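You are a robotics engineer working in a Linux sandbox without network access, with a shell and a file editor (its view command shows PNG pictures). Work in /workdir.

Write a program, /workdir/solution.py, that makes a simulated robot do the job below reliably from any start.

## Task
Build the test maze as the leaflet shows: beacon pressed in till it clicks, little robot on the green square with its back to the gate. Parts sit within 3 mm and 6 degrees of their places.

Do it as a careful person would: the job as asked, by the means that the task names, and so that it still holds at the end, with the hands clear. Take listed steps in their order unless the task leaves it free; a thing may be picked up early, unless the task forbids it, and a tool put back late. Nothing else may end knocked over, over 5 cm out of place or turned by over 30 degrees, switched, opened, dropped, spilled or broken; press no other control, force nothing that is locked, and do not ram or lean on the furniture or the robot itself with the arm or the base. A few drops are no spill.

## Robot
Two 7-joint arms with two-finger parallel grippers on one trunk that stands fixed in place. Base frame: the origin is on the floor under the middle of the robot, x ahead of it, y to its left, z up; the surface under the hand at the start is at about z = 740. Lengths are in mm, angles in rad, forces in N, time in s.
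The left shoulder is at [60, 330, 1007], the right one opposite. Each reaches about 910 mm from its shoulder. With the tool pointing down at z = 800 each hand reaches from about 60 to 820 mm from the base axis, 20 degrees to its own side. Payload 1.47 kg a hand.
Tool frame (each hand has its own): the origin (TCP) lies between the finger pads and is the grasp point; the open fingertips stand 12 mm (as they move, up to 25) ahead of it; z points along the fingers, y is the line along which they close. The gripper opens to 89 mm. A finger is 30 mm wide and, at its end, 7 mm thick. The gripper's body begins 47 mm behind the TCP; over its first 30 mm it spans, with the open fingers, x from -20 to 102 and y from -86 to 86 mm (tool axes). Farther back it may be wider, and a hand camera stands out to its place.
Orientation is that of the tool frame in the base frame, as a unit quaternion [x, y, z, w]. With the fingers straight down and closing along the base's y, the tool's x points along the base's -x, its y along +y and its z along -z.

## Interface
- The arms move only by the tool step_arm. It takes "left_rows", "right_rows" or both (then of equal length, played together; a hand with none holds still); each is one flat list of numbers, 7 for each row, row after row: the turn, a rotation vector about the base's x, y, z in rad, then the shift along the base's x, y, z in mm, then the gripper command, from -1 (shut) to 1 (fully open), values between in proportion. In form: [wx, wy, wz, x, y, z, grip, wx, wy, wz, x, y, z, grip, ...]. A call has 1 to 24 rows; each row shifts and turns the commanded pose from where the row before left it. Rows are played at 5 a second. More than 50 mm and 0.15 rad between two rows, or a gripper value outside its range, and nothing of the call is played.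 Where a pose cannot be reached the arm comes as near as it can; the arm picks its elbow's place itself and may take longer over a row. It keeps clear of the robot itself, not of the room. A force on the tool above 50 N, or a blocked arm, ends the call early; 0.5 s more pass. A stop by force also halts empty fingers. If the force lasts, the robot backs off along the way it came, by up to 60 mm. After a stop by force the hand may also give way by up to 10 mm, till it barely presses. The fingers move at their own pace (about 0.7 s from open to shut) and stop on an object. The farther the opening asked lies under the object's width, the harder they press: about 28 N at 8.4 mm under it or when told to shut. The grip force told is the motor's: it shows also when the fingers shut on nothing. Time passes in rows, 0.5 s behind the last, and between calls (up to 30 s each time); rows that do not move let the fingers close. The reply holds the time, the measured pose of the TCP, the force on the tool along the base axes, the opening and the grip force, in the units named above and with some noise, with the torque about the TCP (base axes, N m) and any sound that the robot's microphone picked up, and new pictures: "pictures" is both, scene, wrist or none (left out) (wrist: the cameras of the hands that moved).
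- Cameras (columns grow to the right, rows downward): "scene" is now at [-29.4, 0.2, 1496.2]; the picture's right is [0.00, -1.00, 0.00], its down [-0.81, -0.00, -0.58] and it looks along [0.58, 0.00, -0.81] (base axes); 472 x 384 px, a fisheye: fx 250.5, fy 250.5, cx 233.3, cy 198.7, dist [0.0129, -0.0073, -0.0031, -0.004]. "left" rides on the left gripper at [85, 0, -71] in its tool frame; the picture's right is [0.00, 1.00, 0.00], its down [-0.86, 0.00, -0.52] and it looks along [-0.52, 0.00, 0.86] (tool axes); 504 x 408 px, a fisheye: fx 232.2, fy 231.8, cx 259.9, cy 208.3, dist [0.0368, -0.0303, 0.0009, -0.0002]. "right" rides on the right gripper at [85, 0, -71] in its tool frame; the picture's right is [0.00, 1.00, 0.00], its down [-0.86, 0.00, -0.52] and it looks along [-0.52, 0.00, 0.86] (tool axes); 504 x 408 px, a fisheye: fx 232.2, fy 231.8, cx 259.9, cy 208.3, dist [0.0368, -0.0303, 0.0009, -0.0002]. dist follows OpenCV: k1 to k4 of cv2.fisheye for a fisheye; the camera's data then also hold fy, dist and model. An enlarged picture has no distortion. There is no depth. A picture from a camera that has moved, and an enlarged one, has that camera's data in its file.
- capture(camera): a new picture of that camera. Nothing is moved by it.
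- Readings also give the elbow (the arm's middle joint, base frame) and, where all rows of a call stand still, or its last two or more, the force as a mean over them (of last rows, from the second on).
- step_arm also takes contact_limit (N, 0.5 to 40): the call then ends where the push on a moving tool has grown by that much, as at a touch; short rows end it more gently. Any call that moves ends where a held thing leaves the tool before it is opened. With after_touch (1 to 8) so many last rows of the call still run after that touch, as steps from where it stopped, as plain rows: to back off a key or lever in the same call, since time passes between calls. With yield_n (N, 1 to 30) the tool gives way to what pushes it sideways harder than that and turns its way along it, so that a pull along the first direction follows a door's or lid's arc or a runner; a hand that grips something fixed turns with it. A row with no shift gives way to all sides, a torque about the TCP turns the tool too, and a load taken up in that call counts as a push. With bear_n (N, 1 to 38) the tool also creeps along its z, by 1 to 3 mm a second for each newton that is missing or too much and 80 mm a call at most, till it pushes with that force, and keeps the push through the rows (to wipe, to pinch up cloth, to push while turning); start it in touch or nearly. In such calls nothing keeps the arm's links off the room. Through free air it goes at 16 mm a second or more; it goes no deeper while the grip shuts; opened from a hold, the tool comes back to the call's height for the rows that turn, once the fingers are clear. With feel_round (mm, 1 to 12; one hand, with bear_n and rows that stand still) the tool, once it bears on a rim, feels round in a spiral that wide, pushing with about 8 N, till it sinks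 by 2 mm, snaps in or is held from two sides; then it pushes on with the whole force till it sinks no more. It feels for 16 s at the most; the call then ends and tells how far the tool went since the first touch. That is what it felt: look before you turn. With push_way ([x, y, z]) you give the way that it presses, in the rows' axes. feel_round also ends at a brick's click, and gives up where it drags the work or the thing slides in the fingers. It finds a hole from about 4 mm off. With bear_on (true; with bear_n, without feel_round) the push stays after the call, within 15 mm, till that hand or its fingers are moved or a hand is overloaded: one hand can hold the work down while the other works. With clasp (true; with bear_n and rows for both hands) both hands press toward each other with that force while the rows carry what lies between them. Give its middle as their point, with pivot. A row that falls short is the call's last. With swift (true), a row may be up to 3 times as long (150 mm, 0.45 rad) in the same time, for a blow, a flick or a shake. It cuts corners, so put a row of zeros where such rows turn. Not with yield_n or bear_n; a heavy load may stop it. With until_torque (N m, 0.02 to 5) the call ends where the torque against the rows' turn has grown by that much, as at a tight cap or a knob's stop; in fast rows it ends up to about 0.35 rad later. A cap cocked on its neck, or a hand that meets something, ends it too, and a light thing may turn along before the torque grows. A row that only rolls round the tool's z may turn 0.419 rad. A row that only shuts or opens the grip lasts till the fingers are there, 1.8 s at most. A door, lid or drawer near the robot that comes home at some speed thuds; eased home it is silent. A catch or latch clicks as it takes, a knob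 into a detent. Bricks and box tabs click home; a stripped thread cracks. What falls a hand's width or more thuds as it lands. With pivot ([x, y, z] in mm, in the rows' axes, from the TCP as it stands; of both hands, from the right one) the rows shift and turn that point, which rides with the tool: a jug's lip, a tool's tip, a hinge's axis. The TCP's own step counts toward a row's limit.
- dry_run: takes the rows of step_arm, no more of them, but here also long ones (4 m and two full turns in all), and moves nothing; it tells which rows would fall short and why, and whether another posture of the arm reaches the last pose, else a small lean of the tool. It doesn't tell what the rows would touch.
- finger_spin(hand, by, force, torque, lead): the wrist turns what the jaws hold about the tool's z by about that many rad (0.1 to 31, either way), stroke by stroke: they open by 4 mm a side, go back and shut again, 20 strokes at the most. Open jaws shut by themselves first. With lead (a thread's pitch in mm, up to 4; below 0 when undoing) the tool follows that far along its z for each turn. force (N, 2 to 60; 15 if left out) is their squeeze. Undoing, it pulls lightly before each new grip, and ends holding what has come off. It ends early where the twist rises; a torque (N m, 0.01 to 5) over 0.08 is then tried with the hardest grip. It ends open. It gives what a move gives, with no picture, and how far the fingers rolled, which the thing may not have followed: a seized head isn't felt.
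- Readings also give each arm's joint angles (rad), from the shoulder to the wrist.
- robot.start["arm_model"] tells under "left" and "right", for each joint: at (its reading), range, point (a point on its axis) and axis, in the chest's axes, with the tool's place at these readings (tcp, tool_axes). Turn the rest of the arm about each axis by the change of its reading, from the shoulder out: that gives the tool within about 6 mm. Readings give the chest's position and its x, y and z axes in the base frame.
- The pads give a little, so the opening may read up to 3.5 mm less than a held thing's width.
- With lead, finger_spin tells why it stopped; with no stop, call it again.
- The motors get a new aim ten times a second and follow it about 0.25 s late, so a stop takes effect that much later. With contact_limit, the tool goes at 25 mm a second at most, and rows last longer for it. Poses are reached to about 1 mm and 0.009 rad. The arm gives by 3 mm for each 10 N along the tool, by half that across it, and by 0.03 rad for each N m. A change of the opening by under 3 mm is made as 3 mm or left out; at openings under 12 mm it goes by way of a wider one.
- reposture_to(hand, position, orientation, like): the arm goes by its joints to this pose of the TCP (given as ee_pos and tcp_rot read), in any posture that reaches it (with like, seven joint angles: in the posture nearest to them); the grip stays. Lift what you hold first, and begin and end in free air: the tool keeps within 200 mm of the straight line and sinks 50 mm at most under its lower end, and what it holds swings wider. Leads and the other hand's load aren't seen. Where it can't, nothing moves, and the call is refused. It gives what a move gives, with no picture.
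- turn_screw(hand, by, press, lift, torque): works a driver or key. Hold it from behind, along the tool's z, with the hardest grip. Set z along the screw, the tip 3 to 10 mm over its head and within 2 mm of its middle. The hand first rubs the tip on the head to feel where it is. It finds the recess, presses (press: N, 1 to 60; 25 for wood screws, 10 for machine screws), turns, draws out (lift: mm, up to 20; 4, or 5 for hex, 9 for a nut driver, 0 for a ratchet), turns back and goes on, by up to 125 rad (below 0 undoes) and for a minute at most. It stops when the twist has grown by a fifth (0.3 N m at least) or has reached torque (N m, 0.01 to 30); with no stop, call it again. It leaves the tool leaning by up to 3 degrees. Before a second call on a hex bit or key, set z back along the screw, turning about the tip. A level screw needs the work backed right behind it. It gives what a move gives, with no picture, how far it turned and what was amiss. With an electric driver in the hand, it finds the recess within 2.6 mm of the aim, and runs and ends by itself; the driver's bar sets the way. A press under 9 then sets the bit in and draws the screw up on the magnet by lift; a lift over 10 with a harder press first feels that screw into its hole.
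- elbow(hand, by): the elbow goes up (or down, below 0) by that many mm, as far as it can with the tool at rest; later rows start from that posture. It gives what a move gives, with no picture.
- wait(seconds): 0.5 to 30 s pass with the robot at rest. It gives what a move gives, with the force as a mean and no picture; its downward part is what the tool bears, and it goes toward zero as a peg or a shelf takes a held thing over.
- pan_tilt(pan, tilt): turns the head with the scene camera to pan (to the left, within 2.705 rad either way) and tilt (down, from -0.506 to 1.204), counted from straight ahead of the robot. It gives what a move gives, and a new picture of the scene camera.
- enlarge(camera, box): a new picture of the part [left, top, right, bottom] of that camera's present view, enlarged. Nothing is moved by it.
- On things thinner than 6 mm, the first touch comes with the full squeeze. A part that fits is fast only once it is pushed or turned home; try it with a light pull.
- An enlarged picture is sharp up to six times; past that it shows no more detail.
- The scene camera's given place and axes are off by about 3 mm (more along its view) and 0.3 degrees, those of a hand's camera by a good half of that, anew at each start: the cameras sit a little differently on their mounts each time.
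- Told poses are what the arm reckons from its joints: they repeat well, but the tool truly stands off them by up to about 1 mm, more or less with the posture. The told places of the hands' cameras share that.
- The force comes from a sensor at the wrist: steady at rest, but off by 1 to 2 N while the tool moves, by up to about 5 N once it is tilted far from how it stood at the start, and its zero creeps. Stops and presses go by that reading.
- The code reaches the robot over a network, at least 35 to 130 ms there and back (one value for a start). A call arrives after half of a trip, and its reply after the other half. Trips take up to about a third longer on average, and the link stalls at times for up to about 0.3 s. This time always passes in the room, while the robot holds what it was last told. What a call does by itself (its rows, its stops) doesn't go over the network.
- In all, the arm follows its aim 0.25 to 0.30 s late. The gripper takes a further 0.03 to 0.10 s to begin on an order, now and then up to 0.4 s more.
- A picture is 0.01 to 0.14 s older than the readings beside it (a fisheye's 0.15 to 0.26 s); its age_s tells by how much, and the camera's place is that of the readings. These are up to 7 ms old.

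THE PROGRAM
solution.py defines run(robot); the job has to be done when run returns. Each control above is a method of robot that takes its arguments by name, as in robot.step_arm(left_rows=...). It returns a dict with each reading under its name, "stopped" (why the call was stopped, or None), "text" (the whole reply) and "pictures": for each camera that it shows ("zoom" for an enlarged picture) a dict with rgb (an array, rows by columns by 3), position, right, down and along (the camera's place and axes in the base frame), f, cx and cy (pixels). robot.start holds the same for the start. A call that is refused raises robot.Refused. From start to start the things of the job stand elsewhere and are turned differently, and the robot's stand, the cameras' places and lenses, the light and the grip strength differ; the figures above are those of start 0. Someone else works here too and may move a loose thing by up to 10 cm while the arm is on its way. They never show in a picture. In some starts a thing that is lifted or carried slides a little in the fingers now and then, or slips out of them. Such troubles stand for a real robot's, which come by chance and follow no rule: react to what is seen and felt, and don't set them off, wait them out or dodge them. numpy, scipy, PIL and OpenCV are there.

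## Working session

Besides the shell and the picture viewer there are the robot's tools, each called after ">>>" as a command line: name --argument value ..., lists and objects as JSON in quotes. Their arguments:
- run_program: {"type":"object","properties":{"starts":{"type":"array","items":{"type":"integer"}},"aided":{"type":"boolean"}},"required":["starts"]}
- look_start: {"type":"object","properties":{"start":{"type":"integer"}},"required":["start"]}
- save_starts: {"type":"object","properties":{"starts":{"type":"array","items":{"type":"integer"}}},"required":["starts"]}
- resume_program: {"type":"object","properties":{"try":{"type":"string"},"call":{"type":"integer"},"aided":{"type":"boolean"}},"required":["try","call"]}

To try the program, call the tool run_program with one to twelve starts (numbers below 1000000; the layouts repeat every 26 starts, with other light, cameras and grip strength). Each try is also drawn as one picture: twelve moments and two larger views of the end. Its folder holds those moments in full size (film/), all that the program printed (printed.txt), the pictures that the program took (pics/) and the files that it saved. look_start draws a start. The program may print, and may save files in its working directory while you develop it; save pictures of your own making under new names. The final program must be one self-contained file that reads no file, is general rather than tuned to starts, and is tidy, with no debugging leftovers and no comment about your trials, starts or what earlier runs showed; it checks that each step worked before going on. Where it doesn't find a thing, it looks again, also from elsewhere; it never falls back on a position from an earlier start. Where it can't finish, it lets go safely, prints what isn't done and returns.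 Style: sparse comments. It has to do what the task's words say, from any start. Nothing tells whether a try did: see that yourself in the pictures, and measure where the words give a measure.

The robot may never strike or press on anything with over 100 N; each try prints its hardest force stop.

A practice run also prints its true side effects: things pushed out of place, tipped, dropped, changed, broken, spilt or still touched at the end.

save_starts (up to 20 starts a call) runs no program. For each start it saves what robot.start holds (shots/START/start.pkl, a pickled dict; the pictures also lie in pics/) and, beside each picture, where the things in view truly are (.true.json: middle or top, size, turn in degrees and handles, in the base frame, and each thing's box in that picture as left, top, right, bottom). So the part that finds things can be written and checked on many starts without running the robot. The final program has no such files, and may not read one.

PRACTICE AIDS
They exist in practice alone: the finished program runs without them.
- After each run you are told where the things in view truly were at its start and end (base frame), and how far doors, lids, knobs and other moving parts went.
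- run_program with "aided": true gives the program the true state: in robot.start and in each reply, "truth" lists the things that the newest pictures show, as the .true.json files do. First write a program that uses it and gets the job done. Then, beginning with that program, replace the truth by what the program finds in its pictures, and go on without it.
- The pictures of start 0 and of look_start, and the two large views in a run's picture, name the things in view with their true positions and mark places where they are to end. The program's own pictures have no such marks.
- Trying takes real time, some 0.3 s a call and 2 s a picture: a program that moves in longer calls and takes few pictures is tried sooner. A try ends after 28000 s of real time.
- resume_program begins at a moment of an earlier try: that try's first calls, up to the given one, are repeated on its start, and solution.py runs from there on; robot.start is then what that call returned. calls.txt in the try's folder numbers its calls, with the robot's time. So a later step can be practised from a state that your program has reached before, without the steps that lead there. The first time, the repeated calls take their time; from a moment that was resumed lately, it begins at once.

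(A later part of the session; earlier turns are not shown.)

```bash
cd /workdir && cat src/45_scene.py src/50_rig.py
```

```text
# ---------------------------------------------------------------- what stands on the table

WALL_RESTS = [np.eye(4), turn(X, 90), turn(X, 180), turn(Y, 90)]
RESTS = {'post': [np.eye(4), turn(Y, 90), turn(Y, 180)], 'wall': WALL_RESTS, 'gate': WALL_RESTS[:2] + WALL_RESTS[3:],
         'beacon': [np.eye(4), turn(Y, 90)],
         'robot': [np.eye(4), turn(X, 107), turn(X, -107), turn(Y, -90), turn(Y, 113)]}
SHOWN_BY = {GREY: ('post', 'wall'), RED: ('post', 'wall'), GREEN: ('gate',), YELLOW: ('beacon',), BLUE: ('robot',)}


def balance(view):
    """Gains that make the table neutral; they are applied to the view."""
    pixels = np.log(view.image[(view.valid > 0.5) & (view.known.max(2) == 0)][::20] + 0.01)
    tints = pixels - pixels[:, 1:2]
    tint = np.median(tints, 0)
    for spread in (0.1, 0.06, 0.04):
        tint = np.median(tints[norm(tints - tint) <= max(spread, norm(tints - tint).min())], 0)
    gains = np.exp(-tint).astype(np.float32)
    view.image *= gains
    return gains


def locate(kind, views, poses, spread, others=()):
    """The best of these poses of a large thing, refined; None if it doesn't fit."""
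    shape, places = SHAPES[kind], apply(poses, SHAPES[kind].middle[None])[:, 0]
    matcher = Matcher(views, places.mean(0), shape.radius + norm(np.ptp(places, axis=0)) / 2, 3.5)
    pose = matcher.choose(shape, 150, poses[len(poses) // 2]).best(poses)[0]
    matcher = Matcher(views, apply(pose, shape.middle[None])[0], shape.radius + 20, 1.5).choose(shape, 400, pose, others)
    pose = matcher.climb(shape, pose, (4, 4, 0, 0, 0, 2))
    pose, _ = refine(shape, pose, views, others, pose, spread, reach=2.5)
    score, most = matcher.rate(pose[None])
    return Thing(kind, pose) if score[0] > 0.35 * most[0] else None


def lowest(kind, pose):
    return apply(pose, SHAPES[kind].corners)[..., 2].min(-1)


class Scene:
    """The fixtures and the parts, as last seen."""

    def __init__(self, board):
        self.board, self.fixtures, self.parts = board, [board], []
        self.table = board.pose[2, 3] - SLAB
        self.limits = np.array([(250, 1000), (-650, 650)])

    def loose(self, kind=None):
        return [part for part in self.parts if part.goal is None and kind in (None, part.kind)]

    def lacking(self):
        return [kind for kind, count in PARTS.items() if sum(part.kind == kind for part in self.parts) < count]

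    def on_board(self, part):
        return (abs(apply(inverse(self.board.pose), part.middle[None])[0, :2]) < (1.5 * PITCH + 8, 2 * PITCH + 8)).all()

    def move_board(self, pose):
        self.board.pose = pose
        for part in self.parts:
            if part.goal is not None:
                part.pose = pose @ part.goal

    def things(self, *but):
        return [thing for thing in self.fixtures + self.parts if thing not in but]

    def fixture(self, kind):
        return next((thing for thing in self.fixtures if thing.kind == kind), None)

    def find_fixtures(self, views):
        x, y, _ = self.board.pose[:3, 3]
        for view in views:
            view.mark([self.board] + view.hand)
        grid = combinations(np.arange(160, 300, 5) + x, np.arange(-252, 253, 7) + y, [self.table + 5], range(-8, 9, 2))
        poses = frame(grid[:, :3]) @ turn(Z, grid[:, 3]) @ turn(Y, 30)
        found = [locate('leaflet', views, poses, (3, 3, 0.3, 0.05, 0.3, 2), self.fixtures)]
        for kind in ('wall holder', 'post holder'):
            grid = combinations(np.arange(-80, 81, 10) + x, np.arange(-420, 421, 7) + y, [self.table], range(-20, 21, 5))
            found.append(locate(kind, views, frame(grid[:, :3]) @ turn(Z, grid[:, 3]), (3, 3, 0.1, 0.03, 0.03, 2)))
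            for view in views:
                view.mark(filter(None, found), 3)
        self.fixtures = [self.board] + [thing for thing in found if thing]

    def find_edges(self, view):
        """Notes how far the table reaches to either side."""
        colours = colour_maps(blur(view.image, 2))
        plain = (colours.max(2) < 0.3) & (view.valid > 0.5)
        columns = np.flatnonzero(plain.sum(0) > 0.15 * len(plain))
        ends = view.on_level([(columns[-1], 0), (columns[0], 0)], self.table)[:, 1]
        self.limits[1] = ends + (10, -10)

    def support(self, points):
        """The height of what lies under each point."""
        heights = np.full(len(points), self.table)
        for thing in self.fixtures:
            if thing.kind != 'leaflet':
                box, half = thing.pose @ thing.shape.boxes[0], thing.shape.halves[0]
                over = (abs(apply(inverse(box), points)[:, :2]) < half[:2]).all(1)
                heights[over] = box[2, 3] + half[2]
        return heights

    def gap_under(self, kind, poses):
        """How far each pose is above the table, the board or a holder."""
        corners = apply(poses, SHAPES[kind].corners)
        return (corners[..., 2] - self.support(corners.reshape(-1, 3)).reshape(corners.shape[:-1])).min(-1)

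    def guesses(self, kind, colour, view, uv, count, tumbled):
        """Poses of a part that put a spot of this colour on a pixel: at rest, or lying anyhow."""
        shape, rests = SHAPES[kind], np.array(RESTS[kind])
        odds = np.r_[4, 4, np.ones(len(rests) - 2)] if kind != 'robot' else np.r_[6, np.ones(len(rests) - 1)]
        poses = turn(Z, RNG.uniform(0, 360, count)) @ rests[RNG.choice(len(rests), count, p=odds / odds.sum())]
        raised = RNG.choice([0, 6, SLAB], count, p=[0.4, 0.2, 0.4]).astype(float)
        if tumbled:
            poses = frame(R=Rotation.from_quat(RNG.standard_normal((count, 4))).as_matrix())
            raised += RNG.uniform(-HEIGHT, HEIGHT, count).clip(0) * (raised == SLAB)
        spots = shape.spots[shape.spots[:, 7] == colour]
        spots = spots[RNG.choice(len(spots), count, p=spots[:, 6] / spots[:, 6].sum())]
        offsets, normals = ((poses[:, :3, :3] @ spots[:, k:k + 3, None])[..., 0] for k in (0, 3))
        ray, heights = view.rays(uv), offsets[:, 2] - lowest(kind, poses)
        poses[:, :3, 3] = view.eye + ray * ((self.table + raised + heights - view.eye[2]) / ray[2])[:, None] - offsets
        under = self.support(apply(poses, shape.middle[None])[:, 0]) - self.table
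        return poses[(normals @ ray < 0.2) & np.where(under > 0, raised >= under - 2, raised <= 6 * tumbled)]

    def fit(self, kind, pose, views, spread, others):
        """A part fitted from a rough pose, with its score and the share of the most that it could score."""
        shape, part = SHAPES[kind], Thing(kind, pose)
        radius = shape.radius + 3 * spread[0]
        matcher = Matcher(views, part.middle, radius, 0.9)
        patches = [patch for patch in (view.patch(part.middle, radius, 0.2) for view in views) if patch]
        if not matcher.layers:
            return part
        eye = min(patches, key=lambda patch: patch.grain(part.middle)).eye

        def rated(start, play):
            pose, share = refine(shape, start, patches, others, start, play)
            score, most = matcher.choose(shape, 250, pose, others).rate(pose[None])
            return (score[0] / most[0] + share) / 2, score[0], pose

        climbed = matcher.choose(shape, 120, pose, others).climb(shape, pose, spread, 6, 200)
        best = max((rated(start, (2, 2, 2, 3, 3, 5)) for start in (pose, climbed)), key=lambda fit: fit[0])
        level = self.grounded(kind, self.upright(kind, best[2]), eye)
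        if level is not None:
            climbed = matcher.choose(shape, 120, level, others).climb(shape, level, (1.5, 1.5, 0, 0, 0, 3), 4, 120)
            resting = max((rated(start, (2, 2, 0.4, 0.1, 0.1, 5)) for start in (level, climbed)), key=lambda fit: fit[0])
            propped = part_clearance(kind, shifted(resting[2], 5 * Z)[None], others)[0] < 1.5
            if resting[0] > best[0] - (0.04 if propped else 0.2):
                best = resting
        part.quality, part.score, pose = best
        grounded = self.grounded(kind, pose, eye)
        part.pose = pose if grounded is None or abs(grounded - pose)[2, 3] < 1 else grounded
        if kind == 'beacon':
            part.pose = min(twins(kind, part.pose), key=lambda twin: twin[2, 0])
        return part

    @staticmethod
    def upright(kind, pose):
        """The pose turned level, if that changes it little."""
        ups = [Z, unit(pose[2, :3] * (1, 1, 0))] if kind == 'beacon' else [Z, -Z, X, -X, Y, -Y]
        up = pose[:3, :3] @ max(ups, key=lambda u: pose[2, :3] @ u)
        if up[2] < np.cos(np.radians(25)):
            return None
        return nudged(pose, np.r_[0, 0, 0, unit(np.cross(up, Z)) * np.arccos(min(up[2], 1))],
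                      apply(pose, SHAPES[kind].middle[None])[0])

    def grounded(self, kind, pose, eye):
        """The pose moved along the line of sight until it touches the ground, if the eye could mistake the two."""
        if pose is None:
            return None
        sight = eye - apply(pose, SHAPES[kind].middle[None])[0]
        shift = -self.gap_under(kind, pose) * sight / max(sight[2], 1)
        return shifted(pose, shift) if norm(shift) < 1.5 + 0.035 * norm(sight) else None

    def explain(self, colour, view, uv, views):
        """The part that best accounts for a colour at a pixel, if any does."""
        point = view.on_level(uv, self.table + 25)
        matcher, parts = Matcher(views, point, 95, 1.6), []
        for tumbled in (False, True):
            trials = []
            for kind in SHOWN_BY[colour]:
                if tumbled and kind not in self.lacking():
                    continue
                shape, spread = SHAPES[kind], (3, 3, 3, 10, 10, 10) if tumbled else (3, 3, 2, 4, 4, 8)
                guesses = self.guesses(kind, colour, view, uv, 30000 if tumbled else 8000, tumbled)
                poses = matcher.choose(shape, 110).best(guesses)[:400]
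                poses = poses[part_clearance(kind, poses, self.things()) > -7]
                for _ in range(6 if tumbled else 3):
                    if len(poses):
                        pose = matcher.climb(shape, poses[0], spread, 5, 120)
                        trials.append((matcher.rate(pose[None])[0][0], kind, pose))
                        moves = norm(apply(poses, shape.middle[None])[:, 0] - apply(poses[0], shape.middle[None]))
                        poses = poses[(moves > 8) | (poses[:, :3, 2] @ poses[0, :3, 2] < 0.8)]
            trials = sorted(trials, key=lambda trial: -trial[0])
            parts += [self.fit(kind, pose, views, (1.5, 1.5, 2, 4, 4, 4), self.things())
                      for score, kind, pose in trials[:3 + 2 * tumbled] if score > max(50, 0.7 * trials[0][0])]
            parts = [part for part in parts if part.quality > (0.5 if colour == GREY else 0.28)
                     and part.score > 120 and self.plausible(part)]
            best = max(parts, key=lambda part: part.score * part.quality, default=None)
            if (best and best.quality > 0.65) or not trials or trials[0][0] < 120:
                break
        return best

    def plausible(self, part):
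        """Whether a part is over the table and isn't inside something else."""
        place = part.middle[:2]
        body = (part.pose @ part.shape.boxes[:1])[None]
        return (((self.limits[:, 0] < place) & (place < self.limits[:, 1])).all()
                and lowest(part.kind, part.pose) > self.table - 5
                and clearance(body, part.shape.halves[0], self.things(part))[0] > -5)

    def discover(self, views, held=(), within=None):
        """Adds parts for the colours that no known thing accounts for."""
        for view in views:
            view.known[:] = 0
            view.mark(self.things() + view.hand + list(held), 2.5)
        found, tried = [], []
        for colours, least in (((BLUE, YELLOW, GREEN), 0.45), ((RED,), 0.6), ((RED,), 0.22), ((GREY,), 0.6)):
            for view in views:
                for colour, uv in self.peaks(view, colours, least):
                    point = view.on_level(uv, self.table + 25)
                    known = view.known[int(uv[1]), int(uv[0]), colour]
                    if known or (within and not within(point)) or any(norm(point - p) < 14 and c == colour and v is view for c, v, p in tried):
                        continue
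                    tried.append((colour, view, point))
                    part = self.explain(colour, view, uv, views)
                    if part:
                        self.parts.append(part)
                        found.append(part)
                        for other in views:
                            other.mark([part], 2.5)
        return found

    def visible(self, thing, view, others):
        """The share of a thing's near side that a view shows."""
        spots = thing.shape.spots[::max(1, len(thing.shape.spots) // 300)]
        spots = spots[((apply(inverse(thing.pose), view.eye[None]) - spots[:, :3]) * spots[:, 3:6]).sum(1) > 0]
        points = apply(thing.pose, spots[:, :3])
        own = ~blocked(spots[:, :3], apply(inverse(thing.pose), view.eye[None])[0], thing.shape.planes, -0.02)
        return in_sight(thing.shape, thing.pose, spots[own, :3], view, others).mean() if view.shows(points).any() else 0.0

    def follow_fixtures(self, view, held):
        """Puts the fixtures where a close view has them."""
        for thing in self.fixtures:
            others = self.things(thing) + list(held)
            if thing.kind != 'leaflet' and self.visible(thing, view, others) > 0.12:
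                matcher = Matcher([view], thing.middle, thing.shape.radius, 1.0).choose(thing.shape, 300, thing.pose, others)
                pose = matcher.climb(thing.shape, thing.pose, (2, 2, 0, 0, 0, 0), 4, 100)
                pose, share = refine(thing.shape, pose, [view], others, thing.pose, (1, 1, 0.01, 0.01, 0.01, 0.1))
                if share > 0.5:
                    thing.pose = pose
        self.move_board(self.board.pose)

    def update(self, view, point, radius, held=()):
        """Brings the loose parts round a point up to date from a close view: refitted, gone or newly seen."""
        def within(place):
            return norm((place - point)[:2]) < radius + 25 and unit(view.eye - place)[2] > 0.3

        self.follow_fixtures(view, held)
        seen, doubtful = [], []
        for part in self.loose():
            others = self.things(part) + list(held)
            share = self.visible(part, view, others)
            if share > 0.35 and within(part.middle):
                view.known[:] = 0
                view.mark(others + view.hand, 1.0)
                again = self.fit(part.kind, part.pose, [view], (2.5, 2.5, 1, 2, 2, 4), others)
                if again.quality > 0.4:
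                    part.pose, part.quality = again.pose, again.quality
                    seen.append(part)
                if again.quality < 0.65:
                    doubtful.append((part, again.quality > 0.4 or share < 0.6))
        self.parts = [part for part in self.parts if part not in dict(doubtful)]
        found = self.discover([view], held, within)
        for part, credible in doubtful:
            heirs = [new for new in found if norm(new.middle - part.middle) < 20]
            for heir in heirs:
                heir.misses = part.misses
            if credible and not heirs:
                self.parts.append(part)
        self.trim(seen + found)

    def trim(self, seen=()):
        """Forgets parts beyond the number of their kind: first those that a part now seen may have been."""
        for kind, count in PARTS.items():
            while sum(part.kind == kind for part in self.parts) > count and self.loose(kind):
                fresh = [part.middle for part in seen if part.kind == kind]
                self.parts.remove(min(self.loose(kind), key=lambda part: part.quality + (
                    3 if part in seen else min([norm(part.middle - p) / 100 for p in fresh] + [2]))))

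    def peaks(self, view, colours, least):
        """Pixels in the middle of unexplained patches of these colours, the strongest first."""
        centre = view.on_level(view.size / 2, self.table)
        coarse = view.patch(centre, 3000, 1.3)
        evidence, found = np.maximum(coarse.evidence(), 0), []
        grain = coarse.grain(centre)
        for colour in colours:
            strength = blur(evidence[..., colour], 3.2 / grain) * (evidence[..., colour] > 0.5)
            for v, u in np.argwhere((strength > least) & (strength >= grown(strength, int(10 / grain)))):
                uv = (np.array([u, v]) - coarse.centre) * view.focal / coarse.focal + view.centre
                x, y, _ = view.on_level(uv, self.table + 15)
                if self.limits[0, 0] < x < self.limits[0, 1] and self.limits[1, 0] < y < self.limits[1, 1]:
                    found.append((strength[v, u], colour, np.clip(uv, 0, view.size - 1)))
        return [peak[1:] for peak in sorted(found, key=lambda peak: -peak[0])]


# ---------------------------------------------------------------- the robot

def camera_pose(picture):
    axes = np.array([picture['right'], picture['down'], picture['along']], float).T
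    return frame(picture['position'], Rotation.from_matrix(axes).as_matrix())


def finger_outline(width):
    """The edges of the open fingers that the hand's camera sees against the background."""
    tip, half = fingertip(width), width / 2 + 0.45
    extents = [(span(15), (s * half, s * (half + 7.3)), (tip - PAD_LENGTH, tip)) for s in (-1, 1)]
    shape = Shape([block(*extent, DARK) for extent in extents], extents, spacing=1.0)
    x, y, z = shape.edges[:, 0], abs(shape.edges[:, 1]) - half, shape.edges[:, 2] - tip
    inner = (y < 0.1) & (((x < -14.9) & (abs(z + 18) < 15)) | ((z > -0.1) & (abs(x) < 11)))
    shape.edges = shape.edges[inner | ((y > 7.2) & (x > 14.9) & (abs(z + 8) < 5))]
    return shape


class Rig:
    """The robot's latest readings, its cameras and its plain motions."""

    def __init__(self, robot):
        self.robot, self.now = robot, dict(robot.start)
        self.arms = {hand: Arm(hand, robot.start) for hand in HANDS}
        self.lenses = dict(robot.start['pictures'])
        self.mounts = {hand: inverse(self.tool(hand)) @ camera_pose(self.lenses[hand]) for hand in HANDS}
        self.gains = {camera: np.ones(3, np.float32) for camera in self.lenses}
        self.openings = {hand: self.width(hand) for hand in HANDS}
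        self.aims = {hand: self.tool(hand) for hand in HANDS}
        self.heard = ''

    def call(self, control, **arguments):
        reply = getattr(self.robot, control)(**arguments)
        self.now.update(reply)
        self.heard += ' ' + reply['text'].lower()
        return reply

    def tool(self, hand):
        return frame(self.now[hand + '_ee_pos'], Rotation.from_quat(self.now[hand + '_tcp_rot']).as_matrix())

    def joints(self, hand):
        return np.array(self.now[hand + '_joint angles'], float)

    def width(self, hand):
        return float(self.now[hand + '_width'])

    def force(self, hand):
        return np.array(self.now[hand + '_wrist_force'], float)

    def aim_head(self, pan, tilt):
        self.lenses['scene'] = self.call('pan_tilt', pan=pan, tilt=tilt)['pictures']['scene']

    def camera(self, name):
        return self.tool(name) @ self.mounts[name] if name in HANDS else camera_pose(self.lenses[name])

    def look(self, camera, points):
        """An enlarged picture that holds as many of the points as the camera can see."""
        lens = self.lenses[camera]
        rays = unit(apply(inverse(self.camera(camera)), points))
        middle = unit(rays.mean(0))
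        aside = rays - np.outer(rays @ middle, middle)
        rays = middle + unit(aside) * np.tan(np.minimum(np.arccos((rays @ middle).clip(-1, 1)), 0.7))[:, None]
        p = np.clip(rays[:, :2] / np.maximum(rays[:, 2:], 0.01), (-1.8, -1.1), (1.8, 1.1))
        angle = np.arctan(norm(p))
        uv = unit(p) * (angle * np.polyval([*lens['dist'][::-1], 1], angle ** 2) * lens['f'])[:, None]
        uv += (lens['cx'], lens['cy'])
        size = np.array(lens['rgb'].shape[1::-1])
        low = np.clip(uv.min(0) - 3, 0, size - 40)
        high = np.clip(uv.max(0) + 3, low + 40, size)
        picture = self.call('enlarge', camera=camera, box=[int(v) for v in (*low, *high)])['pictures']['zoom']
        view = View(picture['rgb'] * (self.gains[camera] / np.float32(255)),
                    self.camera(camera), picture['f'], (picture['cx'], picture['cy']))
        view.hand = [Hand(self.tool(camera), self.width(camera))] if camera in HANDS else []
        return view

    def calibrate(self, hand):
        """Finds where a hand's camera truly sits, from the open fingers. Says whether they showed well."""
        tool, shape = self.tool(hand), finger_outline(self.width(hand))
        views = [self.look(hand, apply(tool, s.points + 5 * unit(s.points - s.points.mean(0)))) for s in shape.solids]
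        for view in views:
            view.image, view.hand = np.sqrt(view.image), []
        matcher = Matcher(views, tool[:3, 3], 200, 0.5).choose(shape, 200, tool)
        camera = self.camera(hand)
        tries = np.array([matcher.climb(shape, tool, (2, 2, 4, 0, 0, 0), 7, 400, camera[:3, :3]) for _ in range(3)])
        seen, share = refine(shape, tries[matcher.rate(tries)[0].argmax()], views, [], tool,
                             (2, 2, 4, 0.17, 0.17, 0.17), camera[:3, :3], camera[:3, 3], reach=1.0)
        if share > 0.75:
            self.mounts[hand] = inverse(seen) @ camera
        return share > 0.75

    def rows(self, hand, moves):
        grip = np.clip(2 * self.openings[hand] / FULL_OPEN - 1, -1, 1)
        return {hand + '_rows': np.c_[moves, np.full(len(moves), grip)].ravel().tolist()}

    def play(self, hand, moves, rest=0, **options):
        """Plays rows of turn and shift, and keeps track of the commanded pose. Gives why it was stopped, if it was."""
        moves = np.vstack([moves, np.zeros((rest, 6))])
        for some in np.split(moves, range(24, len(moves), 24)):
            stopped = self.call('step_arm', **self.rows(hand, some), **options)['stopped']
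            aim, tool = self.aims[hand], self.tool(hand)
            for move in some:
                aim = nudged(aim, np.roll(move, 3), aim[:3, 3])
            if stopped and 'line' in stopped:
                way = unit(some[0, 3:])
                aim = shifted(aim, way * (way @ (tool - aim)[:3, 3]))
            lost = apart(aim, tool) > (4 if stopped or 'contact_limit' not in options else 15)
            self.aims[hand] = tool if lost or 'measured' in (stopped or '') else aim
            if stopped or lost:
                return stopped
        return None

    def step(self, hand, shift=(0, 0, 0), twist=(0, 0, 0), pace=40.0, **options):
        """Shifts and turns a hand by at most `pace` mm a row."""
        move = np.r_[twist, shift]
        count = int(max(1, np.ceil(norm(move[3:]) / pace), np.ceil(norm(move[:3]) / min(0.12, pace / 150))))
        return self.play(hand, np.tile(move / count, (count, 1)), **options)

    def can_trace(self, hand, poses):
        moves = np.hstack(difference(poses[1:], poses[:-1])[::-1])
        return 'every row is in reach' in self.robot.dry_run(**self.rows(hand, moves))['text']

    def trace(self, hand, poses, pace):
        """Moves a hand through poses, easing in and out."""
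        poses = np.vstack([self.aims[hand][None], poses[1:]])
        shifts, twists = difference(poses[1:], poses[:-1])
        marks = np.r_[0, np.cumsum(np.maximum(norm(shifts) / pace, norm(twists) / 0.11) + 1e-6)]
        paces = np.r_[0.3, 0.7, np.ones(int(marks[-1])), 0.7, 0.3]
        places = np.interp(np.r_[0, np.cumsum(paces)] / paces.sum() * marks[-1], marks, np.arange(len(marks)))
        legs = np.minimum(places.astype(int), len(shifts) - 1)
        shares = (places - legs)[:, None]
        poses = frame(poses[legs, :3, 3] + shares * shifts[legs], rotation(shares * twists[legs]) @ poses[legs, :3, :3])
        return self.play(hand, np.hstack(difference(poses[1:], poses[:-1])[::-1]), rest=1)

    def glide(self, hand, pose, **options):
        return self.step(hand, *difference(pose, self.aims[hand]), **options)

    def grip(self, hand, opening):
        self.openings[hand] = min(opening, FULL_OPEN)
        self.step(hand, rest=2)

    def open(self, hand):
        if self.width(hand) < FULL_OPEN - 1.5:
            self.grip(hand, FULL_OPEN)

    def reposture(self, hand, joints):
        pose = self.arms[hand].tool(joints)
        stopped = self.call('reposture_to', hand=hand, position=pose[:3, 3].tolist(), like=joints.tolist(),
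                            orientation=Rotation.from_matrix(pose[:3, :3]).as_quat().tolist())['stopped']
        self.aims[hand] = self.tool(hand) if stopped else pose
        return stopped
```

```bash
cd /workdir && cat src/60_plan.py
```

```text
# ---------------------------------------------------------------- choosing grasps and places

WALL_FACES = [(frame((0, 0, 18)), 10, (33, 18), 0), (frame((0, 0, 18)) @ turn(X, 90), 36, (33, 5), 0.3),
              (frame((0, 0, 19)) @ turn(Z, 90), 74, (2, 16), 0.8)]
# Where the pads can take each part: a frame whose y is the closing line, the width, the half sizes, a cost.
FACES = {
    'post': [(frame((0, 0, 18)) @ turn(Z, a), 16, (8, 18), 0) for a in (0, 90)]
    + [(frame((0, 0, 13)) @ turn(X, 90), 46, (3.5, 3.5), 1.5)],
    'wall': WALL_FACES,
    'gate': WALL_FACES,
    'beacon': [(frame((0, 0, 23.5)) @ turn(Z, a), 24, (1, 23), 0) for a in range(0, 180, 15)]
    + [(frame((0, 0, 26.2)) @ turn(X, 90), 72, (2, 2), 3)],
    'robot': [(frame((-6.7, 0, 37)), 24, (14, 14), 0), (frame((-6.7, 0, 31)) @ turn(Z, 90), 30, (11, 20), 0.2)],
}
LYING = {'post': [turn(Y, 90)], 'wall': [turn(X, 90), turn(X, -90)], 'gate': [turn(X, 90), turn(X, -90)],
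         'beacon': [turn(Y, 90)], 'robot': []}
STANDING = {kind: [np.eye(4)] * (kind != 'beacon') for kind in PARTS}
TRUNK = Thing('trunk', np.eye(4), plain_shape(((-200, 110), span(200), (0, 1560)), PLAIN, 500))
GOOD_MOVE, EXTRA_MOVE, CLEAR_HEIGHT = 7.0, 3.0, 105.0
# How far each finger may stand off a part, what that costs, and the least room that it must leave.
OPEN_GAPS = ((8, 0, 1), (5, 0.4, 1), (3, 1.5, 1))
RELEASE_GAPS = ((5, 0, 1), (3, 0.3, 1), (1.3, 0.8, 0))


class Batch:
    """Arrays of equal length that are filtered together."""

    def __init__(self, **arrays):
        self.__dict__.update(arrays)

    def __getitem__(self, index):
        return Batch(**{name: array[index] for name, array in vars(self).items()})

    def __len__(self):
        return len(self.cost)

    def feasible(self):
        return self[np.isfinite(self.cost)]

    def thinned(self, count):
        """A sample that favours the cheap ones."""
        return self[np.argsort(self.cost - 3 * np.log(RNG.random(len(self))) * RNG.random(len(self)))[:count]]

    def best_of(self, groups):
        order = np.argsort(self.cost)
        return self[order[np.sort(np.unique(groups[order], return_index=True)[1])]]

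    @staticmethod
    def joined(batches):
        return Batch(**{name: np.concatenate([getattr(b, name) for b in batches]) for name in vars(batches[0])})


def unless(fine, cost):
    return np.where(fine, cost, np.inf)


def way_up(tools):
    """The steepest direction in the plane of the pads."""
    return unit(Z - tools[..., 2:3, 1] * tools[..., :3, 1])


def face_grasps(kind, pose, index):
    """Tool poses that take a part by one pair of faces, with a cost for how weakly they hold it."""
    local, width, halves, penalty = FACES[kind][index]
    face = pose @ local
    grid = combinations(*(np.linspace(-h, h, max(2, round(h / 1.3) + 1)) for h in halves))
    heights = (2, 3.5, 5.5, 8, 11, 14, 18, 22, 26, 30, 35, 40, 46)
    batches = []
    for sign, tilt in itertools.product((1, -1), range(-35, 76, 5)):
        up = way_up(face)
        across = np.cross(up, sign * face[:3, 1])
        R = np.array([across, sign * face[:3, 1], -up]).T @ spin(1, np.radians(tilt))
        points = grid @ face[:3, [0, 2]].T
        low = ((apply(pose, SHAPES[kind].corners) - face[:3, 3]) @ up).min() + 15 * abs(R[:, 0] @ up)
        reach = np.ceil((abs(points @ across).max() + 8) / 4) * 4
        tips = combinations(np.arange(-reach, reach + 1, 4), heights) @ [across, up] + low * up
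        x, z = ((points @ R[:, k]) - (tips @ R[:, k])[:, None] for k in (0, 2))
        depth = np.minimum(15 - abs(x), np.minimum(-z, 34 + z))
        keep = depth.max(1) > 3.5
        tips, depth = tips[keep], depth[keep]
        shares = (depth > 0) / (depth > 0).sum(1, keepdims=True)
        middles = shares @ points
        spread = np.sqrt(np.maximum(shares @ (points ** 2).sum(1) - (middles ** 2).sum(1), 0))
        cost = (penalty + 1.5 * ramp(depth.max(1), 13, 3) ** 2 + 2 * ramp(spread, 9, 2) ** 2 + 0.04 * norm(middles)
                + 0.5 * (tilt / 60) ** 2 + 3 * face[2, 1] ** 2)
        batches.append(Batch(tool=frame(face[:3, 3] + tips - fingertip(width) * R[:, 2], R), cost=cost,
                             width=np.full(len(cost), width), family=np.full(len(cost), 1000 * index + 200 * sign + tilt)))
    return Batch.joined(batches)


class Trouble(Exception):
    """A step didn't work; the job goes on from what can be seen."""


class Move:
    """One hand takes a part with a grasp (the tool's pose in the part's frame) and sets it down at a target."""

    def __init__(self, kind, hand, grasp, width, target, cost):
        self.kind, self.hand, self.grasp, self.width, self.target, self.cost = kind, hand, grasp, width, target, cost
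        self.goal = None


class Planner:
    def __init__(self, arms, scene, parked):
        self.arms, self.scene = arms, scene
        self.idle = {}
        for hand, other in zip(HANDS, HANDS[::-1]):
            centres, radii = arms[other].spheres(parked[other])
            extents = [[span(0.8 * r, c) for c in centre] for centre, r in zip(centres, radii)]
            extents.append([span(h, c) for c, h in zip(arms[other].tool(parked[other])[:3, 3] + 70 * Z, (95, 105, 95))])
            self.idle[hand] = Thing('arm', np.eye(4), Shape([block(*extents[0], PLAIN)], extents, 100))

    def arm_clearance(self, hand, joints, others):
        centres, radii = self.arms[hand].spheres(joints)
        gaps = np.minimum(distance(centres, others + [TRUNK, self.idle[hand]]), centres[..., 2] - self.scene.table)
        return (gaps - radii).min(-1)

    def reach(self, hand, tools, others, lift=CLEAR_HEIGHT):
        """A posture for each tool pose from which the hand can rise, and its cost."""
        if not len(tools):
            return np.zeros((0, 7)), np.zeros(0)
        joints, cost = self.arms[hand].postures(tools)
        gaps = self.arm_clearance(hand, joints, others)
        cost = unless(gaps > 5, 0.6 * cost + 2 * ramp(gaps, 35, 5) ** 2)
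        fine = np.isfinite(cost)
        if lift and fine.any():
            cost[fine] += unless(self.arms[hand].follow(joints[fine], shifted(tools[fine], lift * way_up(tools[fine])), 3)[1], 0)
        return joints, cost

    def table_cost(self, tools, width):
        boxes, halves = hand_boxes(width)
        gaps = bottoms(tools[:, None] @ boxes, halves) - self.scene.table
        pads, body = gaps[:, :4].min(1), gaps[:, 4:].min(1)
        return unless((pads > 1) & (body > 3), 0.3 * ramp(pads, 5, 1) + 2 * ramp(body, 12, 3) ** 2)

    def room(self, tools, width, others, gaps):
        """For each tool pose the best gap to leave beside the part, and the cost of the room there and above."""
        best, cost, todo = np.zeros(len(tools)), np.full(len(tools), np.inf), np.arange(len(tools))
        for gap, penalty, least in gaps:
            todo = todo[cost[todo] > penalty]
            boxes, halves = hand_boxes(width, gap)
            free = clearance(tools[todo, None] @ boxes, halves, others, 8.0, 110 * way_up(tools[todo]))
            trial = unless(free > least, penalty + 5 * ramp(free, 8, 0) ** 2)
            better = trial < cost[todo]
            best[todo[better]], cost[todo[better]] = gap, trial[better]
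            todo = todo[free > gaps[-1][0] - gap - 1]
        return best, cost

    def picks(self, part, others):
        """The grasps that can take a part where it is, each with its cost for either hand."""
        faces, batches = FACES[part.kind], []
        usable = [i for i, face in enumerate(faces) if abs((part.pose @ face[0])[2, 1]) < 0.75]
        for index in usable:
            width, batch = faces[index][1], face_grasps(part.kind, part.pose, index)
            batch.cost += self.table_cost(batch.tool, width)
            batch = batch.feasible().thinned(5000 // len(usable))
            boxes, halves = hand_boxes(width + 3)
            palm = boxes_of((span(16), span(width / 2), (-60, fingertip(width) - 42)))
            fits = clearance(batch.tool[:, None] @ np.vstack([boxes, palm[0]]), np.vstack([halves, palm[1]]), [part], 2.0)
            batch = batch[fits > 1]
            batch.cost += self.room(batch.tool, width, others, OPEN_GAPS)[1]
            batches.append(batch.feasible())
        picks = Batch.joined(batches)
        picks.cost += 2.5 * ramp(-picks.tool[:, 2, 0], 0.2, 0.75)
        for missed in part.misses:
            picks.cost += 3 * (norm(difference(picks.tool, missed)[1]) < 0.4) if len(picks) else 0
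        picks.cost += 4 * (part_clearance(part.kind, shifted(part.pose, 6 * Z)[None], others, sweep=80 * Z) < -2.5)
        picks.grasp = inverse(part.pose) @ picks.tool
        leaders = picks.best_of(picks.family)
        order = np.argsort(leaders.family)
        leader = order[np.searchsorted(leaders.family[order], picks.family)]
        picks.ease = np.stack([self.reach(hand, leaders.tool, others)[1][leader] for hand in HANDS], 1)
        return picks[np.isfinite(picks.ease).any(1)]

    def moves(self, kind, picks, targets, others, final):
        """The best move to each target that has one, cheapest first."""
        i, t = np.nonzero(targets[:, 2, :3] @ picks.grasp[:, :3, 2].T < -0.22)[::-1]
        pairs = Batch(pick=i, target=t, cost=picks.cost[i] + picks.ease[i].min(1)).thinned(60000)
        tools, widths = targets[pairs.target] @ picks.grasp[pairs.pick], picks.width[pairs.pick]
        pairs.cost += 0.5 * (np.arccos(-tools[:, 2, 2].clip(-1, 1)) / 1.05) ** 2 + 3 * tools[:, 2, 1] ** 2
        if final:
            pairs.cost += unless(widths < 31, 2 * ramp(tools[:, 2, 0], 0.3, 0.9))
        for width in np.unique(widths):
            pairs.cost[widths == width] += self.table_cost(tools[widths == width], width)
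        pairs = pairs.feasible().thinned(5000)
        tools, widths = targets[pairs.target] @ picks.grasp[pairs.pick], picks.width[pairs.pick]
        for width in np.unique(widths):
            pairs.cost[widths == width] += self.room(tools[widths == width], width, others, RELEASE_GAPS)[1]
        pairs = pairs.feasible()
        pairs = pairs.best_of(picks.family[pairs.pick] * len(targets) + pairs.target)[:1200]
        options = []
        for k in range(len(HANDS)):
            option = pairs[np.isfinite(picks.ease[pairs.pick, k])]
            ease = picks.ease[option.pick]
            option.cost += ease[:, k] - ease.min(1)
            option.cost += self.reach(HANDS[k], targets[option.target] @ picks.grasp[option.pick], others)[1]
            option.hand = np.full(len(option), k)
            options.append(option.feasible())
        best = Batch.joined(options)
        best = best.best_of(best.target)
        return [Move(kind, HANDS[k], picks.grasp[i], picks.width[i], targets[t], cost)
                for k, i, t, cost in zip(best.hand, best.pick, best.target, best.cost)]

    def spots(self, kind, rests, others):
        """Resting poses in open places on the table."""
        grid = combinations(np.arange(350, 720, 25), np.arange(-450, 451, 25), [self.scene.table + 8])
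        free = distance(grid, others)
        cost = unless(free > 48, 3 * ramp(free, 120, 48) ** 2 + norm((grid[:, :2] - (420, 0)) * (1, 0.6)) / 200)
        chosen = []
        while np.isfinite(cost).any() and len(chosen) < 6:
            chosen.append(grid[cost.argmin()])
            cost[norm(grid - chosen[-1]) < 130] = np.inf
        poses = [frame(spot) @ turn(Z, yaw) @ rest @ frame(-SHAPES[kind].middle)
                 for spot in chosen for rest in rests for yaw in np.arange(0, 360, 30) + RNG.uniform(0, 30)]
        return np.array([shifted(pose, (self.scene.table - lowest(kind, pose)) * Z) for pose in poses]).reshape(-1, 4, 4)

    def set_asides(self, kind, picks, others, rests):
        return self.moves(kind, picks, self.spots(kind, rests, others), others, False)

    def unloading(self, load, pose, others):
        """A move that sets a held part down in the open: at rest if it can, else as it hangs."""
        picks = Batch(grasp=load.grasp[None], width=np.array([load.width]), family=np.zeros(1, int), cost=np.zeros(1),
                      ease=unless(np.array([HANDS]) == load.hand, 0))
        for rests in (STANDING[load.kind] + LYING[load.kind], [frame(R=pose[:3, :3])]):
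            for move in self.set_asides(load.kind, picks, others, rests):
                return move
        raise Trouble(f'there is no place for the {load.kind}')

    def route(self, part, place, others, stops=2):
        """The cheapest series of moves found that brings a part to its place, and its cost."""
        kind, picks = part.kind, self.picks(part, others)
        targets = twins(kind, place)[::15 if kind == 'beacon' else 1]
        best = self.moves(kind, picks, targets, others, True)[:1]
        cost = best[0].cost if best else np.inf
        for rests, further in ((STANDING, 0), (LYING, 0), (LYING, 1))[:3 if stops > 1 else stops]:
            if cost < GOOD_MOVE or (further and cost < 3 * GOOD_MOVE):
                break
            found = 0
            for move in self.set_asides(kind, picks, others, rests[kind])[:12]:
                if move.cost + EXTRA_MOVE + 1 > cost or found > 1:
                    break
                rest, rest_cost = self.route(Thing(kind, move.target), place, others, further)
                found += bool(rest)
                if move.cost + EXTRA_MOVE + rest_cost < cost:
                    best, cost = [move] + rest, move.cost + EXTRA_MOVE + rest_cost
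        return best, cost

    def clear_level(self, loaded):
        """The height to keep above: a load goes just over the tallest part, an empty hand where it sees well."""
        tops = [apply(thing.pose, thing.shape.corners)[:, 2].max() for thing in self.scene.parts + [self.scene.board]]
        return max(max(tops) + 20, self.scene.table + CLEAR_HEIGHT * (not loaded))

    def hover(self, hand, tool, width, load=None):
        """The posture above a tool pose, with the hand and its load clear of all that is low."""
        boxes, halves = hand_boxes(width)
        low = bottoms(tool @ boxes, halves).min()
        if load:
            low = min(low, lowest(load.kind, tool @ inverse(load.grasp)))
        up, arm = way_up(tool), self.arms[hand]
        above = shifted(tool, up * max(20, self.clear_level(load) - low) / up[2])
        joints, cost = arm.postures(np.array([tool, above]))
        followed, fine = arm.follow(joints[:1], above[None])
        if not np.isfinite(cost[0]) or not (fine[0] or np.isfinite(cost[1])):
            raise Trouble('a pose is out of reach')
        return followed[0] if fine[0] else joints[1]

    def tracks(self, hand, start, end, final, body, others):
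        """Low, short series of tool poses from one posture toward another, after which the hand can go on to `final`."""
        arm, shares = self.arms[hand], np.linspace(0, 1, 24)[:, None]
        curved = arm.tool(start + shares * (end - start))
        shift, twist = difference(curved[-1], curved[0])
        line = curved[0, :3, 3] + shares * shift
        for tools in (frame(line, rotation(shares * twist) @ curved[0, :3, :3]), frame(line, curved[:, :3, :3]), curved):
            low = bottoms(tools[:, None] @ body[0], body[1]).min(1)
            tools[:, 2, 3] += np.linspace(low[0], low[-1], len(low)) - low
            joints, fine = [start], clearance(tools[:, None] @ body[0], body[1], others + [TRUNK, self.idle[hand]]).min() > 6
            for tool in [*tools[1:], final] if fine else []:
                (posture,), (reached,) = arm.follow(joints[-1][None], tool[None], 3)
                joints.append(posture)
                fine &= reached
            if fine and self.arm_clearance(hand, np.array(joints), others).min() > 3:
                yield tools

    def passable(self, hand, starts, ends, body, others):
        """The room round the arm and a body in the tool's frame along straight joint motions; the tool's track."""
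        shares = np.linspace(0, 1, 25)[:, None]
        joints = starts[:, None] * (1 - shares) + ends[:, None] * shares
        tools = self.arms[hand].tool(joints)
        boxes = tools.reshape(-1, 1, 4, 4) @ body[0]
        gaps = np.minimum(clearance(boxes, body[1], others + [TRUNK, self.idle[hand]], 20.0),
                          bottoms(boxes, body[1]).min(1) - self.scene.table - 60).reshape(len(starts), -1)
        gaps = np.minimum(gaps, self.arm_clearance(hand, joints, others))
        return gaps, tools[..., :3, 3]

    def path(self, hand, start, end, body, others, direct=True):
        """Postures to pass through on the way from one to another."""
        arm = self.arms[hand]
        vias = (start + end) / 2 + RNG.standard_normal((400, 7)) * RNG.uniform(0.05, 0.7, (400, 1))
        vias = vias[np.argsort(norm(vias - start) + norm(vias - end))]
        vias = np.vstack([(start + end) / 2, vias[arm.margin(vias) > 0.2]])[0 if direct else 1:]
        for some in np.split(vias, [1, 20, 80, 200]):
            legs = [self.passable(hand, np.tile(q, (len(some), 1)), some, body, others) for q in (start, end)]
            fine = np.ones(len(some), bool)
            for gaps, points in legs:
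                fine &= (gaps >= np.minimum(18, gaps[:, :1] - 1 + 0.1 * norm(points - points[:, :1]))).all(1)
            if fine.any():
                via = some[fine.argmax()]
                stops = [start, end] if np.allclose(via, (start + end) / 2) else [start, via, end]
                return [q for a, b in zip(stops, stops[1:]) for q in self.pieces(arm, a, b)]
        raise Trouble('the arm has no free way')

    def pieces(self, arm, start, end):
        """A joint motion cut up so that the tool keeps near a straight line in each piece."""
        shares = np.linspace(0, 1, 13)[:, None]
        points = arm.tool(start + shares * (end - start))[:, :3, 3]
        off = points - (points[0] + shares * (points[-1] - points[0]))
        if norm(off).max() < 130 and points[:, 2].min() > points[[0, -1], 2].min() - 30:
            return [end]
        return self.pieces(arm, start, (start + end) / 2) + self.pieces(arm, (start + end) / 2, end)
```

```bash
cd /workdir && sed -n 1,300p src/70_job.py
```

```text
# ---------------------------------------------------------------- the job

WALLS = [((0, 1), (1, 1)), ((2, 0), (2, 1)), ((2, 1), (2, 2)), ((1, 2), (2, 2)), ((1, 2), (1, 3)), ((2, 3), (2, 4))]
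# How far each part goes down into the board or between its posts, and the push that it may take.
ENTRY = {'post': PEG, 'beacon': PEG, 'wall': HEIGHT, 'gate': HEIGHT, 'robot': 0.0}
PUSH = {'post': 14, 'beacon': 32, 'wall': 9, 'gate': 9, 'robot': 3}
MOST_MOVES, MOST_TROUBLES = 90, 25


def steps_of(walls):
    """The leaflet's steps: the kind of part, and its places in the board's frame from left to right."""
    slots = sorted((slot(*link) for link in walls), key=lambda pose: -pose[1, 3])
    return [('post', [frame(node(*n)) for n in sorted(HOLES, key=lambda n: n[1])]), ('beacon', [frame(SOCKET)]),
            ('wall', slots[:3]), ('wall', slots[3:]), ('robot', [frame(START + 0.7 * X)]), ('gate', [slot(*GATEWAY)])]


class Job:
    def __init__(self, robot):
        self.rig, self.Refused = Rig(robot), robot.Refused
        self.parked = {hand: arm.postures(pointing_down((230, 480 * arm.side, 1120), 90 * arm.side)[None])[0][0]
                       for hand, arm in self.rig.arms.items()}
        self.scene = self.planner = self.load = self.lost_at = None
        self.calibrated, self.clicked = set(), False
        self.steps = steps_of(WALLS)

    # ------------------------------------------------------------ moving

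    def body(self, hand):
        """The hand and its load as boxes in the tool's frame."""
        boxes, halves = hand_boxes(self.rig.width(hand))
        if self.load and self.load.hand == hand:
            shape = SHAPES[self.load.kind]
            return np.vstack([boxes, inverse(self.load.grasp) @ shape.boxes]), np.vstack([halves, shape.halves])
        return boxes, halves

    def is_parked(self, hand):
        return apart(self.rig.tool(hand), self.rig.arms[hand].tool(self.parked[hand])) < 20

    def travel(self, hand, joints):
        """Brings an arm to a posture through free air, with the other arm out of the way."""
        for other in HANDS:
            if other != hand:
                self.park(other)
        self.go(hand, joints)

    def park(self, hand):
        if not self.is_parked(hand):
            self.go(hand, self.parked[hand])

    def go(self, hand, joints):
        self.rise(hand)
        for attempt in range(4):
            try:
                start = self.rig.joints(hand)
                for posture in self.planner.path(hand, start, joints, self.body(hand), self.scene.things(), not attempt):
                    stopped = self.rig.reposture(hand, posture)
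                    self.check_load()
                    if stopped:
                        raise Trouble('the arm was stopped on its way')
                return
            except self.Refused as refusal:
                log('refused', refusal)
                self.rise(hand, extra=60 * (attempt + 1))
        raise Trouble('the arm refuses the way')

    def carry(self, tool):
        """Brings the load over a pose of the tool: low and straight if the arm can, else by its joints."""
        rig, hand = self.rig, self.load.hand
        self.rise(hand)
        end = self.planner.hover(hand, tool, self.load.width, self.load)
        for track in self.planner.tracks(hand, rig.joints(hand), end, tool, self.body(hand), self.scene.things()):
            if rig.can_trace(hand, np.vstack([track, tool[None]])):
                stopped = rig.trace(hand, track, 22)
                self.check_load()
                log('  carried', stopped, apart(track[-1], rig.tool(hand)), rig.joints(hand) - end)
                if stopped:
                    raise Trouble('the arm was stopped on its way')
                if apart(track[-1], rig.tool(hand)) < 5:
                    return
                break
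            log('  dry run fails')
        log('  by joints')
        self.go(hand, end)
        rig.step(hand, rest=1)
        self.check_load()

    def settle(self, hand, pose, **options):
        """Moves straight to a pose."""
        for _ in range(3):
            stopped = self.rig.glide(hand, pose, rest=1, **options)
            self.check_load()
            if stopped:
                raise Trouble('the hand met something')
            if apart(pose, self.rig.aims[hand]) < 0.1:
                return
        raise Trouble('the hand fell short')

    def descend(self, hand, pose, limit=8.0, pace=5.0):
        """Goes over a pose and down to it along the pads, until a touch. Gives how far it stays short."""
        rig, up = self.rig, way_up(pose)
        over = shifted(pose, up * max((rig.aims[hand] - pose)[2, 3], 0) / up[2])
        if apart(over, rig.aims[hand]) > 0.3:
            self.settle(hand, over, pace=10)
        for _ in range(3):
            before = rig.aims[hand]
            stopped = rig.glide(hand, pose, pace=pace, rest=1, contact_limit=limit)
            self.check_load()
            short = (rig.aims[hand] - pose)[2, 3]
            if not stopped or short < 4 or apart(before, rig.aims[hand]) < 1.5:
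                break
        log('  descend', bool(stopped), (rig.tool(hand) - pose)[:3, 3])
        return short

    def rise(self, hand, pace=12.0, extra=0.0):
        """Lifts the hand, along its pads, until it and its load are above all that is low."""
        tool, (boxes, halves) = self.rig.tool(hand), self.body(hand)
        lack, up = self.planner.clear_level(self.load) + extra - bottoms(tool @ boxes, halves).min(), way_up(tool)
        if lack > 5:
            stopped = self.rig.step(hand, up * lack / up[2], pace=pace, rest=1)
            self.check_load()
            if stopped or (self.rig.tool(hand) - tool)[2, 3] < lack - 20:
                raise Trouble('the hand could not rise')

    def check_load(self):
        if self.load and self.rig.width(self.load.hand) < self.load.width - 5:
            kind, self.lost_at, self.load = self.load.kind, self.held()[0].middle, None
            raise Trouble(f'the {kind} slipped out')

    # ------------------------------------------------------------ looking

    def tiled(self, camera, xs, ys, level):
        tiles = [self.rig.look(camera, combinations(x, y, (level - 10, level + 30)))
                 for x in zip(xs, xs[1:]) for y in zip(ys, ys[1:])]
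        return mosaic(tiles, level, (xs[0], xs[-1]), (min(ys), max(ys)), 0.85)

    def overview(self):
        """The whole table from the head, with both arms aside."""
        self.rig.aim_head(0.0, 0.8)
        view = self.tiled('scene', (270, 560, 960), np.linspace(-640, 640, 5), 750)
        self.rig.gains['scene'] *= balance(view)
        return view

    def hold_camera(self, hand, eye):
        """Brings a hand's camera to about this place, looking down and outward."""
        options = combinations((0, -30, -60, -100, -150), (0, -40), (0, 15, 22, 30, 38))
        tools = turn(Y, -options[:, 2]) @ pointing_down((0, 0, 0), 90 * self.rig.arms[hand].side)
        tools[:, :3, 3] = eye + options[:, :2] @ [X, Z] - (tools @ self.rig.mounts[hand])[:, :3, 3]
        joints, cost = self.planner.reach(hand, tools, self.scene.things(), 0)
        if not np.isfinite(cost).any():
            raise Trouble('a view is out of reach')
        self.travel(hand, joints[(cost + options @ (-1 / 100, -1 / 170, 1 / 35)).argmin()])
        self.rig.grip(hand, FULL_OPEN)

    def overlook(self, hand, eye, xs):
        """One side of the table from a hand's camera."""
        self.hold_camera(hand, eye)
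        if hand not in self.calibrated and self.rig.calibrate(hand):
            self.calibrated.add(hand)
        view = self.tiled(hand, xs, self.rig.arms[hand].side * np.array((-60, 160, 380, 620)), self.scene.table + 10)
        view.mark(self.scene.fixtures + view.hand)
        self.rig.gains[hand] *= balance(view)
        view.known[:] = 0
        return view

    def board_in(self, views, search=2.5):
        """Where some views have the board."""
        board, others = self.scene.board, self.scene.parts + self.held()
        matcher = Matcher(views[:1], board.middle, board.shape.radius, 1.0).choose(board.shape, 400, board.pose, others)
        steps = np.linspace(-2 * search, 2 * search, 13)
        pose = matcher.best(shifted(board.pose, combinations(steps, steps, [0])))[0]
        sight = unit(board.middle - views[0].eye)
        axes = np.array([unit(np.cross(sight, X)), np.cross(sight, unit(np.cross(sight, X))), sight]).T
        pose = matcher.climb(board.shape, pose, (search / 3, search / 3, search, 0, 0, 0.2), 5, 120, axes)
        pose, share = refine(board.shape, pose, views, others, pose, (3, 3, 3, 0.3, 0.3, 0.4))
        log('  board', (pose - board.pose)[:3, 3], np.degrees(difference(pose, board.pose)[1]), '%.2f' % share)
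        return pose if share > 0.45 else None

    def find_board(self):
        for hand in HANDS:
            self.rig.reposture(hand, self.parked[hand])
        view = self.overview()
        grid = combinations(range(470, 780, 7), range(-231, 232, 7), [740 + SLAB], range(-12, 13, 3))
        board = locate('board', [view], frame(grid[:, :3]) @ turn(Z, grid[:, 3]), (3, 3, 0.1, 0.02, 0.02, 1))
        if board is None:
            raise Trouble('the board is not to be seen')
        self.scene = Scene(board)
        self.scene.find_edges(view)
        self.scene.find_fixtures([view])
        self.planner = Planner(self.rig.arms, self.scene, self.parked)
        return view

    def survey(self, overview=None):
        """Finds the fixtures and all loose parts afresh, from the head and from both hands."""
        scene, views = self.scene, []
        x, y, _ = scene.board.pose[:3, 3]
        elsewhere = RNG.uniform(-1, 1, 3) * (50, 90, 30) * (overview is None)
        for hand in HANDS:
            side = y / 2 + 160 * self.rig.arms[hand].side
            for eye, xs in (((x + 100, side, 440), (400, 680, 960)), ((440, side, 400), (260, 600))):
                views.append(self.overlook(hand, eye + elsewhere + scene.table * Z, xs))
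        if overview is None:
            self.park(HANDS[-1])
            overview = self.overview()
        views = [overview] + views
        boards = [self.board_in([view], 8) for view in views]
        sure = [board for board in boards[1::2] if board is not None]
        if not sure:
            raise Trouble('the board does not show well')
        scene.move_board(levelled(np.mean(sure, 0)))
        scene.table = scene.board.pose[2, 3] - SLAB
        for view, board in zip(views, boards):
            if board is not None:
                view.pose = scene.board.pose @ inverse(board) @ view.pose
        scene.parts = [part for part in scene.parts if part.goal is not None]
        scene.find_fixtures([views[0], views[1], views[3]])
        scene.discover(views)
        scene.trim()
        keep('survey', views, scene)
        log('survey', scene.board.pose[:3, 3], [(str(p), round(float(lean(p.pose))), round(float(p.quality), 2)) for p in scene.loose()])

    def inspect(self, hand, point, radius):
        view = self.rig.look(hand, around(point, radius, 40))
        self.scene.update(view, point, radius, self.held())
        keep('inspect', [view], self.scene, self.held())

    def search(self):
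        """Looks for parts that are missing: where one was lost, then everywhere."""
        point, self.lost_at = self.lost_at, None
        if point is not None:
            point = np.r_[point[:2], self.scene.table + SLAB]
            hand = HANDS[int(point[1] < 0)]
            self.hold_camera(hand, point + (0, -70 * self.rig.arms[hand].side, 290))
            self.inspect(hand, point, 170)
        if self.scene.lacking():
            self.survey()

    def held(self):
        if not self.load:
            return []
        return [Thing(self.load.kind, self.rig.tool(self.load.hand) @ inverse(self.load.grasp))]

    def measure_load(self):
        """Corrects the grasp by how the part shows between the fingers. Gives the view."""
        move, part, tool = self.load, self.held()[0], self.rig.tool(self.load.hand)
        view = self.rig.look(move.hand, around(part.middle, part.shape.radius + 8, part.shape.radius + 4))
        view.mark(self.scene.things(), 1.0)
        matcher = Matcher([view], part.middle, part.shape.radius + 20, 0.4)
        fits = []
        for reach in (1.5, 4, 8):
            pose = part.pose
            for spread in (reach, 1):
                matcher.choose(part.shape, 250, pose)
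                pose = matcher.climb(part.shape, pose, (spread, 0.3, spread, 0, 2 * spread, 0), 6, 200, tool[:3, :3])
            pose, share = refine(part.shape, pose, [view], [], pose, (1.5, 0.7, 1.5, 0.7, 2, 0.7), tool[:3, :3], reach=1.0)
            score, most = matcher.choose(part.shape, 300, pose).rate(pose[None])
            fits.append((share + score[0] / most[0], pose))
            shift, twist = difference(pose, part.pose)
            log('  load', reach, shift @ tool[:3, :3], np.degrees(twist @ tool[:3, :3]), '%.2f %.2f' % (share, score[0] / most[0]))
            if share > 0.75:
                break
        quality, pose = max(fits, key=lambda fit: fit[0])
        keep('load', [view], None, [Thing(part.kind, pose)], [part], self.scene)
        if quality < 0.6:
            raise Trouble(f'the {part.kind} does not show well in the hand')
        move.grasp = inverse(pose) @ tool
        return view

    # ------------------------------------------------------------ taking and setting down

    def find_again(self, kind, pose):
        """The loose part of a kind that is at about this pose, if there is one."""
        for part in self.scene.loose(kind):
            off, turned = misfit(kind, part.pose, pose)
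            if off < 10 and turned < 9:
                part.pose = nearest_twin(kind, part.pose, pose)
                return part
        self.lost_at = pose[:3, 3]
        return None

    def take(self, part, move):
        """Looks at a part from close by and takes it. Says whether it was where the move has it."""
        rig, hand, planned = self.rig, move.hand, part.pose
        self.travel(hand, self.planner.hover(hand, planned @ move.grasp, FULL_OPEN))
        rig.grip(hand, FULL_OPEN)
        for radius in (120, part.shape.radius + 15):
            self.inspect(hand, part.middle, radius)
            part = self.find_again(move.kind, planned)
            if part is None:
                return False
            log('  seen', (part.pose - planned)[:3, 3], np.degrees(difference(part.pose, planned)[1]), '%.2f' % part.quality)
            tool, others = part.pose @ move.grasp, self.scene.things(part)
            (gap,), (cost,) = self.planner.room(tool[None], move.width, others, OPEN_GAPS)
            if not np.isfinite(cost + self.planner.table_cost(tool[None], move.width)[0]):
                return False
            if radius > 100:
                self.come_near(hand, tool)
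        try:
            rig.grip(hand, move.width + 2 * gap)
            short = self.descend(hand, tool, 5, 4)
            if short > 3:
```

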